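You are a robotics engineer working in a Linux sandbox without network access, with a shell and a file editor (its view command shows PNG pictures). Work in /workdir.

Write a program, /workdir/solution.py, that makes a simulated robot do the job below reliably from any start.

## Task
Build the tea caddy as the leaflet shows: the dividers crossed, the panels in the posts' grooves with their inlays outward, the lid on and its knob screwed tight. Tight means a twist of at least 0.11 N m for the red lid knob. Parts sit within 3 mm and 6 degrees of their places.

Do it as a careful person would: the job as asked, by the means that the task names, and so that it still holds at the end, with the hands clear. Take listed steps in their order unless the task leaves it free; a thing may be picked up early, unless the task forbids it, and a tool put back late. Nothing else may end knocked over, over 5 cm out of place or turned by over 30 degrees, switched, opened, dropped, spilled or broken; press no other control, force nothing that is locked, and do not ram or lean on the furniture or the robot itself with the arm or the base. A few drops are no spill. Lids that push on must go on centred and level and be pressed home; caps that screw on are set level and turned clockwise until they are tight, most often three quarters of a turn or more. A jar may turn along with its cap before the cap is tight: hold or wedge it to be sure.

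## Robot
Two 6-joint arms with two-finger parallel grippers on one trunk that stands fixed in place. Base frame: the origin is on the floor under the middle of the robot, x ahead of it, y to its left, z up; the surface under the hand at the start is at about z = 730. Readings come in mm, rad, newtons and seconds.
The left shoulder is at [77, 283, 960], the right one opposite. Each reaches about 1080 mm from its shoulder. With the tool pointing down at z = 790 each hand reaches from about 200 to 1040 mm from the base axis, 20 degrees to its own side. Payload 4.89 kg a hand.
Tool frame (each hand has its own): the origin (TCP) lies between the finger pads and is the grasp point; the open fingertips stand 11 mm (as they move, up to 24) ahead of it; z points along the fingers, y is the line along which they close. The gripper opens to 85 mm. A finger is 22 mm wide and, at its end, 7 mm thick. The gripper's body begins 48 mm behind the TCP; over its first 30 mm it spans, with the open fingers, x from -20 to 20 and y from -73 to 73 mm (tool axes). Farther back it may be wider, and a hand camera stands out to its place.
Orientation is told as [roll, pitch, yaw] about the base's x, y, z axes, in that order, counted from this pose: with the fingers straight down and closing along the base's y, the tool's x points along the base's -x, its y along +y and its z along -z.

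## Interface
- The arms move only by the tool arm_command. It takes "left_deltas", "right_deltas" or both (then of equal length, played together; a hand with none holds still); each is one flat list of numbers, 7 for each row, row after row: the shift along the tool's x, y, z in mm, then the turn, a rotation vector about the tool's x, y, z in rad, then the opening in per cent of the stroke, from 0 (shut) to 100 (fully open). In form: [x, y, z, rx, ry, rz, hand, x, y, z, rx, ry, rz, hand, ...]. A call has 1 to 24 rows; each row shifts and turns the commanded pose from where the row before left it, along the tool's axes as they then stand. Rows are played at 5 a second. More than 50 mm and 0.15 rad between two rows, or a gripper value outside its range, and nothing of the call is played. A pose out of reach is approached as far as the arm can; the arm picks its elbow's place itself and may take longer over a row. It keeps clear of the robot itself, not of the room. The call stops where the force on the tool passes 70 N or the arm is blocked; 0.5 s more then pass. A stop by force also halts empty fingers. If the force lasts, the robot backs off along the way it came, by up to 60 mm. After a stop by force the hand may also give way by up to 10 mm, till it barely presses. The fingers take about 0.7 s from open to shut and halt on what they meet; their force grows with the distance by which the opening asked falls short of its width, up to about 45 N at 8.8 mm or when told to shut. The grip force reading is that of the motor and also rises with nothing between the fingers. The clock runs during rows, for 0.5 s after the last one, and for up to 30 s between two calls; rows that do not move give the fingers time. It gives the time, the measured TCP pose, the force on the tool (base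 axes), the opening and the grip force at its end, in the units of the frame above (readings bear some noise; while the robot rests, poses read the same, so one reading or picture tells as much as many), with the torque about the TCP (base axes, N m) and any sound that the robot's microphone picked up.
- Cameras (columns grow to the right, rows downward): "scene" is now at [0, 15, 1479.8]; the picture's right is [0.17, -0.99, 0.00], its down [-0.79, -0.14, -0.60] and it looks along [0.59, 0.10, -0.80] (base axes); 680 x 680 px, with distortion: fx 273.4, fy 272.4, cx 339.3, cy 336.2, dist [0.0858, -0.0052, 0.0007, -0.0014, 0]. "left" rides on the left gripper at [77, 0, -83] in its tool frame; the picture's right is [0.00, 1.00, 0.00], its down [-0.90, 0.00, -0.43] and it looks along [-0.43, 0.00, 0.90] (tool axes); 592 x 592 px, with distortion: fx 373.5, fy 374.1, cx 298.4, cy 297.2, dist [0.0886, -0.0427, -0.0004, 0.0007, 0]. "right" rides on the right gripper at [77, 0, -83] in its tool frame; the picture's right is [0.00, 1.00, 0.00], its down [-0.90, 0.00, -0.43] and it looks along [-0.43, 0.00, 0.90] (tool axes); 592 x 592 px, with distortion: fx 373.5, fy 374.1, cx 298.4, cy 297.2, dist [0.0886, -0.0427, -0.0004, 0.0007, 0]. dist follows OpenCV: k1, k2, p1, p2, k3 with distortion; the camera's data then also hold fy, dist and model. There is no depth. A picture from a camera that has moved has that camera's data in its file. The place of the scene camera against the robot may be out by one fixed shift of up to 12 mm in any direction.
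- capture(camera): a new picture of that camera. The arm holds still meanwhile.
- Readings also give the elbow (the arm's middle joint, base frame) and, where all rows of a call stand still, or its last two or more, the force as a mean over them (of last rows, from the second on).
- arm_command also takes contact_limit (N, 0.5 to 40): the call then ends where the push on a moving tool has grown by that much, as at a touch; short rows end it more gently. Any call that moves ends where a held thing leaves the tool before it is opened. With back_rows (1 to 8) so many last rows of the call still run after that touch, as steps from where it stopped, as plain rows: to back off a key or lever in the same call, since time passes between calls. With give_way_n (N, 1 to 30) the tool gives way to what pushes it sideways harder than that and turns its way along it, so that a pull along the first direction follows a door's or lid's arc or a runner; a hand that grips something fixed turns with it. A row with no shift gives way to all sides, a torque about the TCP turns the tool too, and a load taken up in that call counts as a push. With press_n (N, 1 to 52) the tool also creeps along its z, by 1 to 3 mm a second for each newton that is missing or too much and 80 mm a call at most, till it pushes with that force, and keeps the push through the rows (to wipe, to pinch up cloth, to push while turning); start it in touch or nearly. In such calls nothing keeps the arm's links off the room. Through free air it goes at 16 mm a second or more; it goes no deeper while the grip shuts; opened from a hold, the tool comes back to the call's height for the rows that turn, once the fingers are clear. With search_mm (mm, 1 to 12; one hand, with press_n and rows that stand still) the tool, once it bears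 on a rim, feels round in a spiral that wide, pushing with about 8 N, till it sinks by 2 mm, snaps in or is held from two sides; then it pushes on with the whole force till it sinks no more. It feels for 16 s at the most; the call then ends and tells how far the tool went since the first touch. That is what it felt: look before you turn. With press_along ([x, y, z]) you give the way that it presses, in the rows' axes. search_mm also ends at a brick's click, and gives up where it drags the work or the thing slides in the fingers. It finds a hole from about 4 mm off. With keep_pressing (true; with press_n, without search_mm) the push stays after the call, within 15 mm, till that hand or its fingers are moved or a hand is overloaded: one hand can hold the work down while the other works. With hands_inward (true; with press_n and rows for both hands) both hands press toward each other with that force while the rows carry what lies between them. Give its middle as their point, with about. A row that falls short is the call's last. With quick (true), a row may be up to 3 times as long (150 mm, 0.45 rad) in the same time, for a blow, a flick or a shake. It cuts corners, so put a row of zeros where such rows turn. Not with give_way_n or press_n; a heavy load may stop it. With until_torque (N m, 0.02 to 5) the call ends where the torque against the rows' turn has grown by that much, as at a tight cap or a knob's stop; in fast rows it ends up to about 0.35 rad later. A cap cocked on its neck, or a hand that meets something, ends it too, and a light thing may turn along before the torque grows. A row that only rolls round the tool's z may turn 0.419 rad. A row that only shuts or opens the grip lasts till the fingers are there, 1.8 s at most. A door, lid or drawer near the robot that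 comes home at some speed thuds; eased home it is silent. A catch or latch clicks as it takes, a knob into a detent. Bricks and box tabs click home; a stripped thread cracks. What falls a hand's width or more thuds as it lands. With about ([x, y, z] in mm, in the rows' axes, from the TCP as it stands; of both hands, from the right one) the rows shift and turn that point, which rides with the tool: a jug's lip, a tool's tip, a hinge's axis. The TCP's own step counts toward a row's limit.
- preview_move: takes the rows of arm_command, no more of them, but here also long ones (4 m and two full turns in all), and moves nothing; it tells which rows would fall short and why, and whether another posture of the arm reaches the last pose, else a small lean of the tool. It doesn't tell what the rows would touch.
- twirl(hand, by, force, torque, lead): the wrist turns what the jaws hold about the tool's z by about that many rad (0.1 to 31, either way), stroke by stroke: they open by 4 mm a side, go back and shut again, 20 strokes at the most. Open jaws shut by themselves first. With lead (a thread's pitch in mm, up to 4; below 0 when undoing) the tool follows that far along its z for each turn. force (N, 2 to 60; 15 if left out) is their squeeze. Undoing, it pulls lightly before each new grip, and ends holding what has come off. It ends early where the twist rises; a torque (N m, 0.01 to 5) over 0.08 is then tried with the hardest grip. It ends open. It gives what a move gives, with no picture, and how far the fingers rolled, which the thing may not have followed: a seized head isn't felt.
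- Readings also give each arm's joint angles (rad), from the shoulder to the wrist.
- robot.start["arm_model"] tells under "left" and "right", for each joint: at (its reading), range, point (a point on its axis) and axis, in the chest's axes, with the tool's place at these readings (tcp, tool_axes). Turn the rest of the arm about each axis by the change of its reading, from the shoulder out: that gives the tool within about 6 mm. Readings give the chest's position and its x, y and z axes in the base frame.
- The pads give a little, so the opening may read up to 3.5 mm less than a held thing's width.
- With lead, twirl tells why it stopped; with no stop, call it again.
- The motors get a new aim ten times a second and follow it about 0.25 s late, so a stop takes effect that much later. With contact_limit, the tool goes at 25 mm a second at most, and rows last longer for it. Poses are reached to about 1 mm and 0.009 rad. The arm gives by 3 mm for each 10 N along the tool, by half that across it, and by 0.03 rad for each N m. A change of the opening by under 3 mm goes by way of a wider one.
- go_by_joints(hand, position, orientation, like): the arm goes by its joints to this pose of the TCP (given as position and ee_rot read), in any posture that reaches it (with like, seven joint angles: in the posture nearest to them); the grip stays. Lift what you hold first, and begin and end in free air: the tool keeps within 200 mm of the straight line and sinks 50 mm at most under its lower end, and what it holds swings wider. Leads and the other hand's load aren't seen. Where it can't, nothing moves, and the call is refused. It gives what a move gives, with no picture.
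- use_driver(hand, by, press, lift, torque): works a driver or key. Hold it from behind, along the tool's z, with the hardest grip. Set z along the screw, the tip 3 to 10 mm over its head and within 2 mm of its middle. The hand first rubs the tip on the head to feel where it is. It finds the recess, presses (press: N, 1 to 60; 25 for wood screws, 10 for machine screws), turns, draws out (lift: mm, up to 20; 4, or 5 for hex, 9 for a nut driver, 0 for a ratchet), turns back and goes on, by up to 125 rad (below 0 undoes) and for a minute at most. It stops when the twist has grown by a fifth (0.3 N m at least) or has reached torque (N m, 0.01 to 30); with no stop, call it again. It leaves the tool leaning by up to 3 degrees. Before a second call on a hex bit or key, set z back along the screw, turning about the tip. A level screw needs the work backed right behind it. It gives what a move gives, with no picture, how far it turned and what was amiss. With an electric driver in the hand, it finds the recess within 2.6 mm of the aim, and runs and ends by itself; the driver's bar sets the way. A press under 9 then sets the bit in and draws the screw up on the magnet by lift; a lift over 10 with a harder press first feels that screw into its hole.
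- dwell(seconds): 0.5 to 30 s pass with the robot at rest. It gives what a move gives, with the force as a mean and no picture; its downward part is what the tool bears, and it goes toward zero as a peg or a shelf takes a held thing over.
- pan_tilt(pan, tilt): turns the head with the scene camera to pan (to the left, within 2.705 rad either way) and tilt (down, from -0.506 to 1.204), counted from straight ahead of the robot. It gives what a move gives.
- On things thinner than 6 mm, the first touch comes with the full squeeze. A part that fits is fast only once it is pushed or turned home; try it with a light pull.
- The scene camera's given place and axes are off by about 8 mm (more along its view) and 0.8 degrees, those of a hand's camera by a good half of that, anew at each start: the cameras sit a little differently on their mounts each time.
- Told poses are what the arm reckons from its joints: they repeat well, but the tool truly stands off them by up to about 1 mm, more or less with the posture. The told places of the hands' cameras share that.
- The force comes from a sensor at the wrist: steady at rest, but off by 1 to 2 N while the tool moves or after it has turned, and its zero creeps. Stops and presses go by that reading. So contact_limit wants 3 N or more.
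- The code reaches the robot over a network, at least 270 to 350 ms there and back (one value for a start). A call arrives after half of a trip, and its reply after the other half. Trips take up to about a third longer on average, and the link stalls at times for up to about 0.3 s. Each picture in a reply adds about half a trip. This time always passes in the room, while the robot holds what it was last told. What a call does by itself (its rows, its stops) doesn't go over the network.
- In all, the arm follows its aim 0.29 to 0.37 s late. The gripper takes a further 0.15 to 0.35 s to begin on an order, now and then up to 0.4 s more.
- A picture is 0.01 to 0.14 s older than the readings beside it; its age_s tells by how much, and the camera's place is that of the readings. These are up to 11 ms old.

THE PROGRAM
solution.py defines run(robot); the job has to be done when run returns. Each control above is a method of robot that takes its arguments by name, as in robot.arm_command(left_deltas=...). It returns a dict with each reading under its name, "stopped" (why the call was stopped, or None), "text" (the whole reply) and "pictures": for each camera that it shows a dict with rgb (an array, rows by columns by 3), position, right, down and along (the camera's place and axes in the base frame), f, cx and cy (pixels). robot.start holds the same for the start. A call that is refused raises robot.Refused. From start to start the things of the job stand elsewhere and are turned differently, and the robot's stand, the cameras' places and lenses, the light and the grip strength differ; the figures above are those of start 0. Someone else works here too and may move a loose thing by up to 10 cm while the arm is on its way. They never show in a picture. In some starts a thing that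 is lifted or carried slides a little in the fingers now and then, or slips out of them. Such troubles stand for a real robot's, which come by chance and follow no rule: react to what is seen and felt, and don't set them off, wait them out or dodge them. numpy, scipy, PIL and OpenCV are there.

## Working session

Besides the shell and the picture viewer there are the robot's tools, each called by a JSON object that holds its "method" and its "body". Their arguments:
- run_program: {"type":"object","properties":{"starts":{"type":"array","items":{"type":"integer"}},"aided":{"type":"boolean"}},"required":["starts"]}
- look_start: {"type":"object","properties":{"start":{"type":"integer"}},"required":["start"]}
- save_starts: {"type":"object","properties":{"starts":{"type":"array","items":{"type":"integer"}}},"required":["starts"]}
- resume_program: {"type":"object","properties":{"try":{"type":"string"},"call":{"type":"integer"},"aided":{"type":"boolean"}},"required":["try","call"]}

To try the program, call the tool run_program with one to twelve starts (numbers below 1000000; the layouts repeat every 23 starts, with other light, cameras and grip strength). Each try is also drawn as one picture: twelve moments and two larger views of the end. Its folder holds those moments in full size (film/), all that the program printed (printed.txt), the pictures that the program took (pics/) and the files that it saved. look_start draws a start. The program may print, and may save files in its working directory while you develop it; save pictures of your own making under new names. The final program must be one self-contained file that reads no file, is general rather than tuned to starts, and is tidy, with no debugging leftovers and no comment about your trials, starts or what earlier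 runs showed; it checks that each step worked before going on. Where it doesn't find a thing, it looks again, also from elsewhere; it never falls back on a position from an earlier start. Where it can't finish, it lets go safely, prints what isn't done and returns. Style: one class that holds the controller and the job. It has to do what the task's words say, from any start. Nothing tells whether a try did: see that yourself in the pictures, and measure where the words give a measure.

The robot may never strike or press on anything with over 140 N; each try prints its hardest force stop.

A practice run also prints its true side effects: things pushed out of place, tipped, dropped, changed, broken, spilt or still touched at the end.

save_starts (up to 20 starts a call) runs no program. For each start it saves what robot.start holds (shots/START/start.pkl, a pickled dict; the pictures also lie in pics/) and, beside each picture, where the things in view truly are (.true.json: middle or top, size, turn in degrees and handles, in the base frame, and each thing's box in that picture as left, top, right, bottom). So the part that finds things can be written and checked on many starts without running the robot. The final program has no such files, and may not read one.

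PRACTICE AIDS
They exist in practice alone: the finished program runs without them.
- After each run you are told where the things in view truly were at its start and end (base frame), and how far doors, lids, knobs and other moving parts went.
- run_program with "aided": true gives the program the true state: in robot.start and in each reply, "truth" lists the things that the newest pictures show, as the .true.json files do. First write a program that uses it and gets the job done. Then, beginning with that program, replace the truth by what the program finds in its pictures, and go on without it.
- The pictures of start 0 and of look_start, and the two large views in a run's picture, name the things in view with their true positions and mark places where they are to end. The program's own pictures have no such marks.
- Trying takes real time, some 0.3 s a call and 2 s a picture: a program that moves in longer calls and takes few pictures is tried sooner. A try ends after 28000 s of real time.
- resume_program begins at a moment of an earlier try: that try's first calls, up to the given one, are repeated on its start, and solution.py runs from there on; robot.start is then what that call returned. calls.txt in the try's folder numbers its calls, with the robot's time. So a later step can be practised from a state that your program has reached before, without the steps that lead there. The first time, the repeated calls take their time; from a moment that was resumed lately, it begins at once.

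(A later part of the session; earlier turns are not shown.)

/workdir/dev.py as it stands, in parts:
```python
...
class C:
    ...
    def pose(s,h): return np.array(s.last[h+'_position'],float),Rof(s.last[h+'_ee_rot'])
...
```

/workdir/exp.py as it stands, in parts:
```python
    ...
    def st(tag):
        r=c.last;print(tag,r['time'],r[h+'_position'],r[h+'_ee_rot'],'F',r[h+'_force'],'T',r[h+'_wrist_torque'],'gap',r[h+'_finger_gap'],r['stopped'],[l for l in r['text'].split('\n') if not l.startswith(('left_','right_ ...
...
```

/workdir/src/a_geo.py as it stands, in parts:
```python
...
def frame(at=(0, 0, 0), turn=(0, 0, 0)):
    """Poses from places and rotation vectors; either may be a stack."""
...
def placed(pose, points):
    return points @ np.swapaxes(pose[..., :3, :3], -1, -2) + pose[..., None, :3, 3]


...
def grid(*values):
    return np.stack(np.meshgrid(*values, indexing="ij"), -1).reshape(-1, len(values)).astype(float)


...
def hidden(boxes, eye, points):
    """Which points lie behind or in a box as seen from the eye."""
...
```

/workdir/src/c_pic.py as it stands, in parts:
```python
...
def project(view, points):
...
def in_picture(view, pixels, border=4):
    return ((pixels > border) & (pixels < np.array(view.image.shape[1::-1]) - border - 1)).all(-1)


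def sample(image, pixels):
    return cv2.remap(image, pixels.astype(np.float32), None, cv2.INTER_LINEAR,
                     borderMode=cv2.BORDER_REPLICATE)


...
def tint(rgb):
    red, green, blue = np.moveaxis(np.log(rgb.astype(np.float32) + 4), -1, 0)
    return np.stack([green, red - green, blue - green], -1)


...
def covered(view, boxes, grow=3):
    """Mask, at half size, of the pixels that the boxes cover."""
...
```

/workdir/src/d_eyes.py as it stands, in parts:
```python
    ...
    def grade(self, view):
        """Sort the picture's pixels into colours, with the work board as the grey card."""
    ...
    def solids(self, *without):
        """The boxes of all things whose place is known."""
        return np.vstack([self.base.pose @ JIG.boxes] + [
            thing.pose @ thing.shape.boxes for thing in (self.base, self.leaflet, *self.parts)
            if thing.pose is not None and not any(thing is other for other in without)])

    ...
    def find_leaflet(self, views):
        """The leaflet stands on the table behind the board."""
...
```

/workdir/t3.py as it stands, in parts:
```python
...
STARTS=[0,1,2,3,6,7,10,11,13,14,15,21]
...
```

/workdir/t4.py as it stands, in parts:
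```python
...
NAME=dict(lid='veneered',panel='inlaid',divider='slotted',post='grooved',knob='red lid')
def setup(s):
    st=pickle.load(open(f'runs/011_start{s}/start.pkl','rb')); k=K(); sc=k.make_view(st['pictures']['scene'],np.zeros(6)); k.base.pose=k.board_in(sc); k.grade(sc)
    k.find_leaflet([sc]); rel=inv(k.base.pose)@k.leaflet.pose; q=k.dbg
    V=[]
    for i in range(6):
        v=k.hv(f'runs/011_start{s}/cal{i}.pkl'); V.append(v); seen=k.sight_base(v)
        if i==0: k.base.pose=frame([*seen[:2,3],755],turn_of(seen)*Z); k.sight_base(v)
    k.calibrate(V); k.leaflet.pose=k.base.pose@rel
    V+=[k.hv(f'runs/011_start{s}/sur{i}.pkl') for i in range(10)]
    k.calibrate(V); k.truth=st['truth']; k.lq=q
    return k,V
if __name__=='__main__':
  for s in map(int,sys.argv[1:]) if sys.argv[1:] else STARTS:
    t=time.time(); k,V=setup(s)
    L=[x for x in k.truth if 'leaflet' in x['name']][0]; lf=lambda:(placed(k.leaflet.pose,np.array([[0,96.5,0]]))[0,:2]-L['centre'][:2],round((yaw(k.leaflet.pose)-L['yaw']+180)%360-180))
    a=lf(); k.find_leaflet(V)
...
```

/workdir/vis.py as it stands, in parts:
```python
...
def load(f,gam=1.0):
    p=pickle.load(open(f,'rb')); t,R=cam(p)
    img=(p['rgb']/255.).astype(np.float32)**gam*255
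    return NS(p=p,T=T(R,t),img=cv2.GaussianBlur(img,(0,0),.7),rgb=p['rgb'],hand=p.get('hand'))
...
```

```bash
cd /workdir; python3 - <<'E'
s=open('t4.py').read()
s=s.replace("k.truth=st['truth'];","k.truth=st['truth']+[x for c in('scene','left','right') for x in __import__('json').load(open(f'shots/{s}/pics/000_{c}.true.json'))['things']];")
s=s.replace("L=[x for x in k.truth if 'leaflet' in x['name']][0];","L=([x for x in k.truth if 'leaflet' in x['name']]+[dict(centre=[0,0,0],yaw=0)])[0];")
open('t4.py','w').write(s)
E
python3 t4.py
```

```text
start 0 [703.7 229.6 755.6] -135.01 [0.2 0.1 0.4 0.7 0.9 0.4] leaf 0.45 0.50 [1125.    70.6] -159 [1039.7    2.6] -129
   panel [205.6 206.2 -33.2] dyaw -112.6 tilt 87/0 0.87 0.86 ([-68, -73], 3)
   panel [-417.4 -287.7  -33.8] dyaw 179.5 tilt 89/0 0.86 0.85 ([21, -17, -45, -71], 2)
   panel [-217.  -504.4  -35. ] dyaw 145.1 tilt 89/0 0.87 0.83 ([-90, -136], 4)
   panel [-465.3 -366.9   -8.4] dyaw -107.3 tilt 0/0 0.83 0.8 ([-47, -48], 2)
   post [-1.  14.4  0.2] dyaw -178.4 tilt 0/0 0.87 0.81 ([55, 51, 36, 36], 4)
   post [-381.9 -148.5  -29.7] dyaw -143.7 tilt 89/0 0.81 0.8 ([45, 43, 43, 22], 2)
   post [ 39.7  74.2 -22.6] dyaw 55.7 tilt 89/0 0.81 0.81 ([38, 34, 10, 8], 4)
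  x lid 0.04  x panel 0.84  x divider 0.8  x post 0.85  x knob 0.71  14.9s
start 1 [739.3 194.3 754.8] -135.07 [0.3 0.2 0.3 1.  1.2 1. ] leaf 0.15 0.65 [-65.9  12.6] 5 [ 1.9 -9.1] 0
   panel [-203.9 -508.7  -33.9] dyaw 138.5 tilt 89/0 0.88 0.84 ([-100, -163], 4)
   panel [215.7 211.  -34.5] dyaw -94.7 tilt 91/0 0.87 0.87 ([-85, -89], 3)
   panel [ 97.8 -30.  -10.3] dyaw 154.8 tilt 3/0 0.87 0.86 ([-126, -195], 4)
   panel [-413.8 -517.5  -38.6] dyaw -175.5 tilt 88/0 0.86 0.8 ([-50, -104], 4)
   divider [225.4 114.1 -27.3] dyaw 68.3 tilt 90/180 0.78 0.77 ([28, 20], 2)
   post [ 0.4 -0.2 -1.1] dyaw -83.9 tilt 90/90 0.93 0.85 ([311, 304, 258, 239], 4)
   post [-284.5 -133.7  -30.3] dyaw 170.2 tilt 91/0 0.81 0.73 ([37, 36, 30, 29], 2)
   knob [0.9 0.1 0.9] dyaw 0.0 tilt 86/74 0.89 0.89 0.87 ([205, 128, 127], 3)
  x lid 0.03  x panel 0.86  x divider 0.77  x post 0.81  x knob 0.71  13.6s
start 2 [738.5 194.7 755.8] -134.99 [0.2 0.2 0.4 0.9 0.7 0.8] leaf 0.46 0.59 [1114.9   58.7] -125 [1121.2   61. ] -126
   panel [-449.7 -521.   -31.4] dyaw 90.0 tilt 73/0 0.87 0.86 ([-2, -134], 4)
   panel [-434.8 -286.3   -8.1] dyaw -24.8 tilt 1/0 0.86 0.85 ([-53, -60], 2)
   panel [240.5 252.4 -33.2] dyaw -176.7 tilt 91/0 0.86 0.84 ([-75, -100], 3)
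   panel [-204.1 -515.1  -32. ] dyaw -53.9 tilt 91/0 0.86 0.84 ([-111, -164], 4)
   post [-141.7 -327.1    2.6] dyaw 10.7 tilt 88/90 0.82 0.73 ([35, 33, 13, 10], 2)
   knob [-0.6 -1.2  0.6] dyaw 0.0 tilt 94/0 0.93 0.93 0.88 ([221, 210, 202], 4)
  x lid 0.15  x panel 0.84  x divider 0.8  x post 0.9  x knob 0.71  13.9s
start 3 [703.5 229.5 755.3] -135.06 [0.3 0.1 0.2 0.9 0.9 0.7] leaf 0.36 0.64 [1114.2   21.5] -152 [1024.7  -25. ] -139
   panel [-212.1 -519.5  -33.7] dyaw -85.4 tilt 91/0 0.88 0.87 ([-107, -145], 4)
   panel [203.1 227.  -33.1] dyaw -97.9 tilt 90/0 0.88 0.87 ([-67, -96], 2)
   panel [175.1 209.7  -9.1] dyaw -168.6 tilt 2/0 0.87 0.86 ([-77, -114], 3)
   panel [-390.2 -283.8   -8.8] dyaw 158.8 tilt 1/0 0.87 0.85 ([-39, -56], 2)
   post [ -31.2 -537.1  -30.6] dyaw 6.0 tilt 89/0 0.78 0.72 ([55, 51, 44, 40], 2)
   knob [ 0.  -1.  -1.6] dyaw 0.0 tilt 85/90 0.9 0.89 0.89 ([140, 118, 113], 3)
  x lid -0.09  x panel 0.86  x divider 0.77  x post 0.83  x knob 0.71  13.6s
start 6 [703.4 229.6 755. ] -135.06 [0.3 0.2 0.5 1.  0.9 0.7] leaf 0.48 0.58 [1023.9   35.7] -152 [1028.1    8.9] -143
   panel [-231.9 -493.1  -33.8] dyaw 164.4 tilt 90/0 0.91 0.86 ([-101, -150], 4)
   panel [-373.3 -514.5  -32.2] dyaw 151.8 tilt 90/0 0.91 0.88 ([-131, -197], 4)
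   panel [207.2 244.6 -34.4] dyaw 166.7 tilt 89/0 0.88 0.88 ([-72, -94], 3)
   panel [195.5 214.2 -33.8] dyaw 149.9 tilt 93/0 0.88 0.85 ([-67, -106], 3)
   divider [207.8 113.6 -26.2] dyaw 84.6 tilt 92/180 0.77 0.75 ([67, 49], 2)
   divider [167.   63.1 -26.6] dyaw 63.4 tilt 87/180 0.78 0.75 ([28, 23], 1)
   post [-0.5  0.1  0.3] dyaw -88.1 tilt 1/0 0.89 0.85 ([355, 353, 269, 248], 4)
   knob [ 0.9  0.1 -1. ] dyaw 0.0 tilt 92/0 0.92 0.9 0.88 ([274, 225, 147], 4)
  x lid 0.03  x panel 0.86  x divider 0.88  x post 0.81  x knob 0.71  13.5s
start 7 [ 710.4 -335.1  755.6] 179.96 [0.2 0.2 0.3 0.7 0.8 0.9] leaf 0.35 0.65 [ 0.7 35.5] -10 [ 8.2 -0.9] 0
   lid NOT FOUND [np.float64(0.03)]
   panel [295.4 -20.7 -32.5] dyaw -162.1 tilt 88/0 0.9 0.89 ([-79, -82], 3)
   panel [100.5  72.2 -33.6] dyaw -178.7 tilt 90/0 0.92 0.89 ([-100, -170], 4)
   panel [ 44.9 -56.3  -8.7] dyaw -7.7 tilt 5/0 0.9 0.87 ([-32, -96], 3)
   panel [  25.3 -194.6   -9.1] dyaw -43.1 tilt 4/0 0.89 0.87 ([-167, -178], 4)
   divider [152.4 -78.1 -25.4] dyaw 39.8 tilt 90/180 0.82 0.79 ([28, 19], 2)
   divider [-0.2 -0.5  0.7] dyaw 0.0 tilt 180/0 0.79 0.79 ([182, 182, 180, 180], 3)
   divider [229.4 -78.8 -25.7] dyaw 73.6 tilt 89/180 0.77 0.73 ([25, 21], 1)
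  x lid 0.77  x panel 0.88  x divider 0.71  x post 0.83  x knob 0.59  12.0s
start 10 [739.  194.5 755.7] -135.02 [0.2 0.1 0.4 0.7 0.7 0.7] leaf 0.38 0.56 [1130.7   28.6] -161 [1030.3  -53.8] -123
   panel [-421.4 -493.2  -32.9] dyaw -123.9 tilt 90/0 0.91 0.9 ([-128, -143, -172, -187], 3)
   panel [-273.8 -484.8  -32.5] dyaw 131.3 tilt 90/0 0.9 0.87 ([-163, -219], 4)
   panel [201.6 208.9 -32.6] dyaw -101.3 tilt 89/0 0.87 0.86 ([-67, -95], 3)
   panel [-396.5 -253.8   -8.3] dyaw 153.8 tilt 1/0 0.87 0.85 ([-48, -50], 2)
   knob [-0.2 -0.4  0.5] dyaw 0.0 tilt 91/0 0.93 0.93 0.88 ([384, 286, 274], 4)
  x lid 0.04  x panel 0.85  x divider 0.8  x post 0.81  x knob 0.71  12.9s
start 11 [ 710.  -334.4  756.1] 179.97 [0.2 0.2 0.3 0.7 0.5 0.4] leaf 0.20 0.60 [67.7  3.8] 0 [-100.   -15.7] -1
   panel [96.4 66.  -7.4] dyaw -152.3 tilt 1/0 0.88 0.83 ([-62, -74], 3)
   panel [283.   24.8 -32.6] dyaw -82.0 tilt 89/0 0.86 0.83 ([-66, -111], 4)
   panel [-608.5   35.6   -7.8] dyaw 13.2 tilt 0/0 0.83 0.78 ([-87, -101], 2)
   panel [ 20.8 -74.5  -7.9] dyaw -31.5 tilt 1/0 0.83 0.79 ([-66, -80], 4)
   divider [143.9 -63.4  -8.4] dyaw 63.5 tilt 3/180 0.75 0.74 ([15, 10], 1)
   divider [199.8 -71.6  -8.2] dyaw 59.7 tilt 177/180 0.69 0.67 ([45, 37, 25, 21], 1)
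   post [0.  0.8 1. ] dyaw 90.7 tilt 0/0 0.87 0.83 ([153, 144, 127, 121], 3)
  x lid 0.15  x panel 0.83  x divider 0.66  x post 0.83  x knob 0.67  12.3s
start 13 [739.1 193.7 756.1] -135.05 [0.2 0.2 0.3 0.7 0.7 0.4] leaf 0.34 0.58 [1139.   -15.3] -164 [1037.4  -77.8] -131
   lid [ 0.2 -1.1  0.9] dyaw 0.3 tilt 0/0 0.61 ([1237], 4)
   panel [189.5 166.8  -6.7] dyaw -95.0 tilt 2/0 0.88 0.87 ([-77, -101], 3)
   panel [-427.3 -289.6   -8. ] dyaw 148.6 tilt 1/0 0.86 0.86 ([-56, -101], 2)
   panel [-195.6 -506.8  -32.1] dyaw -87.8 tilt 90/0 0.86 0.83 ([-112, -154], 4)
   panel [-478.8 -373.    -8.1] dyaw 46.9 tilt 0/0 0.83 0.83 ([-77, -78], 2)
   post [-0.3 -0.7  1.1] dyaw 10.7 tilt 90/90 0.87 0.75 ([310, 308, 227, 220], 3)
   knob [ 1.  -0.6  2.5] dyaw 0.0 tilt 91/0 0.92 0.92 0.91 ([286, 204, 144], 4)
  x lid 0.02  x panel 0.85  x divider 0.77  x post 0.81  x knob 0.71  13.4s
start 14 [ 760.3 -336.7  757. ] 179.89 [0.2 0.2 0.3 1.2 0.4 0.7] leaf 0.26 0.67 [122.6  -9.2] -41 [-12.9  -6.8] -2
   lid [ 0.4 -1.4  1.5] dyaw -0.1 tilt 0/0 0.91 ([1076], 4)
   panel [105.2  71.4 -31.2] dyaw 179.9 tilt 90/0 0.91 0.91 ([-62, -131], 4)
   panel [ 12.3 -88.8  -6.9] dyaw -41.8 tilt 5/0 0.91 0.91 ([-92, -117], 3)
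   panel [302.2 -32.9 -32.4] dyaw -141.8 tilt 88/0 0.91 0.88 ([-115, -163], 4)
   panel [-459.6   86.6  -35.7] dyaw 176.4 tilt 93/0 0.88 0.87 ([15, -40], 3)
   divider [145.1 -81.9 -24.1] dyaw 44.0 tilt 91/180 0.82 0.79 ([36, 31, 28, 15], 2)
   divider [-0.4 -2.6  2.5] dyaw -0.0 tilt 180/0 0.8 0.8 ([214, 214, 210, 210], 3)
   divider [ 159.3 -118.8   -6.6] dyaw 23.6 tilt 0/180 0.73 0.69 ([24, 10, -6, -9], 2)
   divider [ 0.6 -2.4  2. ] dyaw -0.1 tilt 180/180 0.73 0.73 ([185, 185, 175, 175], 3)
   post [ 0.4 -1.4  1.6] dyaw 0.4 tilt 0/0 0.95 0.83 ([152, 115, 110, 72], 4)
   post [ 0.5 -2.   1.5] dyaw -0.5 tilt 0/0 0.95 0.83 ([233, 216, 177, 159], 4)
   post [ 0.6 -1.3  1.8] dyaw -0.2 tilt 0/0 0.86 0.83 ([199, 172, 142, 140], 2)
   post [-241.9 -127.5  -29.3] dyaw -23.3 tilt 91/0 0.83 0.8 ([38, 34, 28, 28], 2)
   knob [ 0.3 -1.6  2.3] dyaw 0.0 tilt 3/0 0.92 0.92 0.92 ([219, 165, 119], 4)
  x lid 0.08  x panel 0.89  x divider 0.74  x post 0.8  x knob 0.48  12.7s
start 15 [703.9 229.5 755. ] -135.06 [0.2 0.1 0.3 0.6 1.  0.7] leaf 0.40 0.35 [908.4 -69.9] -134 [ 892.6 -139. ] -119
   lid NOT FOUND [np.float64(0.17)]
   panel [-96.6  30.6 -37.2] dyaw 179.6 tilt 84/0 0.75 0.74 ([-30, -90], 4)
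   panel [-475.3 -464.8   -8.7] dyaw 81.0 tilt 0/0 0.83 0.75 ([-40, -54], 1)
   panel [-326.3 -212.    -8.9] dyaw -175.9 tilt 0/0 0.83 0.74 ([-33, -71], 2)
   panel [  46.2 -117.5  -33.8] dyaw -70.2 tilt 91/0 0.75 0.68 ([-102, -163], 4)
   divider [187.2  87.   -9.4] dyaw 83.2 tilt 4/180 0.76 0.75 ([67, 43, 39, 36], 2)
   post [103.9 329.9 -31. ] dyaw 60.0 tilt 90/0 0.83 0.82 ([36, 33, 4, 3], 4)
   knob [-0.2  0.4  1.5] dyaw 0.0 tilt 98/0 0.87 0.87 0.85 ([122, 98, 56], 3)
  x lid 0.08  x panel 0.72  x divider 0.76  x post 0.8  x knob 0.73  12.5s
start 21 [703.2 230.2 755.4] -135.06 [0.3 0.2 0.3 1.1 0.9 0.7] leaf 0.41 0.72 [-8.5 -5.9] 0 [-4.4 -8.9] -1
   panel [203.9 203.7 -31.8] dyaw -95.7 tilt 90/0 0.88 0.88 ([-81, -93], 3)
   panel [242.2 268.6 -33. ] dyaw -98.0 tilt 90/0 0.87 0.87 ([-82, -109], 2)
   panel [265.1 247.4 -34. ] dyaw 162.7 tilt 95/0 0.84 0.83 ([-39, -70], 3)
   panel [444.2  73.5 -32.5] dyaw -133.3 tilt 90/0 0.85 0.83 ([-29, -60], 2)
   post [-206.7  -66.1  -28.6] dyaw 156.9 tilt 90/0 0.81 0.71 ([95, 73, 45, 27], 3)
   knob [0.6 0.1 0. ] dyaw 0.0 tilt 92/0 0.85 0.84 0.84 ([101, 99, 97], 2)
  x lid 0.13  x panel 0.84  x divider 0.82  x post 0.82  x knob 0.74  12.7s
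```

```bash
cd /workdir; cat > t5.py <<'E'
from t4 import *
import matplotlib_dummy if False else None
E
cat > t5.py <<'E'
from t4 import *
def truthparts(k):
    out=[];seen=set()
    for x in k.truth:
        for kind,n in NAME.items():
            if x['name'].startswith(n) and tuple(x['centre']) not in seen and x['tilt'] in(0,180):
                seen.add(tuple(x['centre'])); out.append(Record(kind=kind,shape=PARTS[kind],pose=frame(x['centre'],np.radians(x['yaw'])*Z)@(FLIPS[1] if x['tilt'] else FLIPS[0])))
    return out
if __name__=='__main__':
  D={};ims=[]
  for s in STARTS:
    k,V=setup(s); k.parts=truthparts(k); k.find_leaflet(V); bt=[]
    acc=[]
    for v in V:
        k.grade(v); bt.append(k.board_tint); tn=tint(cv2.GaussianBlur(v.image,(0,0),.9))-k.board_tint
        def add(name,P,thing=None):
            u=project(v,P); ok=in_picture(v,u); ok[ok]=~hidden(np.vstack([k.solids(*([thing] if thing else [])),v.fingers]),v.pose[:3,3],P[ok])
            if ok.any(): D.setdefault(name,[]).append(np.c_[sample(tn,u[None,ok])[0],np.full(ok.sum(),s)])
        for p in k.parts+[k.base,k.leaflet]:
            if p.pose is None: continue
            for c in set(p.shape.colours): add(getattr(p,'kind','base' if p is k.base else 'leaf')+'-'+list(COLOURS)[c],placed(p.pose,p.shape.spots[p.shape.colours==c]),p)
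        add('board',placed(k.base.pose,grid(np.arange(-380,400,25),np.arange(-100,180,25),[BOARD_TOP])))
        add('table',placed(k.base.pose,grid(np.arange(-480,500,15),(-170,-150,-130,210,230),[TABLE_TOP])))
        G=placed(k.base.pose,grid(np.arange(-800,700,3),np.arange(-300,700,3),[TABLE_TOP])).reshape(500,-1,3); u=project(v,G)
        im=sample(v.image,u).astype(np.float32); m=sample(covered(v,v.fingers).astype(np.uint8),u/2); im[~in_picture(v,u)|(m>0)]=np.nan; acc.append(im)
    ims.append(np.nan_to_num(np.nanmedian(acc,0)).astype(np.uint8).transpose(1,0,2)[::-1])
    print(s,np.round(np.mean(bt,0),2).tolist(),np.round(np.std(bt,0),3).tolist())
  np.set_printoptions(precision=2)
  for n,L in sorted(D.items()):
    A=np.vstack(L); print(n.ljust(16),len(A),*[np.percentile(A[:,i],[5,25,50,75,95]) for i in range(3)])
  pickle.dump({n:np.vstack(L) for n,L in D.items()},open('colours.pkl','wb'))
  from PIL import Image
  Image.fromarray(np.vstack([np.hstack(ims[i:i+3]) for i in range(0,12,3)])).save('m1.png')
  C=dict(zip(sorted(D),[(160,110,90),(0,200,0),(120,160,255),(255,120,0),(255,0,0),(255,255,255),(0,0,0),(255,255,150),(200,150,150),(255,180,80),(255,255,0),(255,0,255),(0,255,255)]))
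  im=np.zeros((800,1600,3),np.uint8)
  for n in sorted(D,key=lambda n:-len(np.vstack(D[n]))):
    if n=='leaf-table':continue
    A=np.vstack(D[n]);A=A[np.random.permutation(len(A))[:1500]]
    for a in A:
        cv2.circle(im,(int(250+a[1]*480),int(200-a[0]*250)),1,C[n],-1);cv2.circle(im,(int(1050+a[1]*480),int(200-a[2]*900)),1,C[n],-1)
  for i,n in enumerate(C): cv2.putText(im,n,(5,400+i*22),0,.6,C[n],1)
  Image.fromarray(im).save('m2.png')
E
python3 t5.py 2>&1 | grep -v -i warn
```

```text
  ims.append(np.nan_to_num(np.nanmedian(acc,0)).astype(np.uint8).transpose(1,0,2)[::-1])
0 [4.710000038146973, -0.03999999910593033, -0.10000000149011612] [0.08299999684095383, 0.004000000189989805, 0.004000000189989805]
1 [4.760000228881836, 0.0, -0.10000000149011612] [0.05700000002980232, 0.007000000216066837, 0.003000000026077032]
2 [4.909999847412109, -0.029999999329447746, -0.05000000074505806] [0.09000000357627869, 0.004000000189989805, 0.003000000026077032]
3 [4.820000171661377, -0.05999999865889549, -0.03999999910593033] [0.07800000160932541, 0.006000000052154064, 0.003000000026077032]
6 [4.739999771118164, -0.03999999910593033, -0.07999999821186066] [0.1080000028014183, 0.006000000052154064, 0.004999999888241291]
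7 [5.050000190734863, 0.019999999552965164, -0.07999999821186066] [0.054999999701976776, 0.00800000037997961, 0.004000000189989805]
10 [4.860000133514404, -0.03999999910593033, -0.03999999910593033] [0.06599999964237213, 0.006000000052154064, 0.003000000026077032]
11 [4.940000057220459, -0.03999999910593033, -0.05000000074505806] [0.05299999937415123, 0.006000000052154064, 0.003000000026077032]
13 [4.760000228881836, -0.0, -0.09000000357627869] [0.061000000685453415, 0.004999999888241291, 0.003000000026077032]
14 [5.059999942779541, -0.019999999552965164, -0.029999999329447746] [0.05000000074505806, 0.00800000037997961, 0.0020000000949949026]
15 [5.28000020980835, -0.009999999776482582, -0.07000000029802322] [0.04800000041723251, 0.007000000216066837, 0.004000000189989805]
21 [4.739999771118164, -0.0, -0.07000000029802322] [0.09799999743700027, 0.006000000052154064, 0.003000000026077032]
base-dark        3755 [-0.75 -0.6  -0.52 -0.44 -0.35] [0.2  0.25 0.28 0.3  0.33] [-0.18 -0.15 -0.13 -0.11 -0.08]
base-green       4219 [-0.46 -0.35 -0.29 -0.23 -0.15] [-0.33 -0.27 -0.23 -0.18 -0.11] [-0.25 -0.22 -0.2  -0.17 -0.13]
board            18601 [-0.33 -0.11 -0.    0.07  0.16] [-0.03 -0.01  0.    0.01  0.04] [-0.03 -0.01 -0.    0.01  0.02]
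divider-orange   4738 [-0.96 -0.79 -0.63 -0.36  0.04] [0.29 0.42 0.48 0.52 0.57] [-0.51 -0.45 -0.4  -0.32 -0.19]
knob-red         566 [-1.43 -1.09 -0.79 -0.54 -0.38] [0.66 0.73 0.79 0.88 0.97] [-0.38 -0.31 -0.23 -0.19 -0.15]
leaf-paper       691 [-0.44  0.08  0.28  0.4   0.5 ] [0.02 0.09 0.09 0.13 0.31] [-0.26 -0.07 -0.04 -0.03 -0.  ]
leaf-table       546 [-0.34 -0.07  0.04  0.14  0.25] [0.15 0.17 0.18 0.19 0.21] [-0.22 -0.2  -0.19 -0.18 -0.16]
lid-cream        794 [0.25 0.38 0.46 0.52 0.59] [0.02 0.1  0.12 0.13 0.16] [-0.17 -0.15 -0.13 -0.12  0.01]
lid-dark         848 [-0.75 -0.61 -0.5  -0.42 -0.28] [0.21 0.26 0.28 0.3  0.33] [-0.18 -0.15 -0.13 -0.11 -0.08]
lid-orange       775 [-0.28 -0.14 -0.05  0.02  0.09] [0.27 0.39 0.41 0.43 0.46] [-0.35 -0.32 -0.3  -0.28 -0.21]
panel-cream      5608 [-0.53 -0.16  0.08  0.37  0.58] [0.05 0.12 0.16 0.18 0.24] [-0.29 -0.23 -0.2  -0.15 -0.09]
post-dark        4138 [-1.86 -1.33 -1.15 -0.95 -0.51] [0.26 0.32 0.37 0.4  0.46] [-0.37 -0.3  -0.26 -0.2  -0.12]
table            16493 [-0.16  0.1   0.21  0.29  0.42] [0.09 0.15 0.17 0.19 0.21] [-0.22 -0.19 -0.18 -0.16 -0.13]
```

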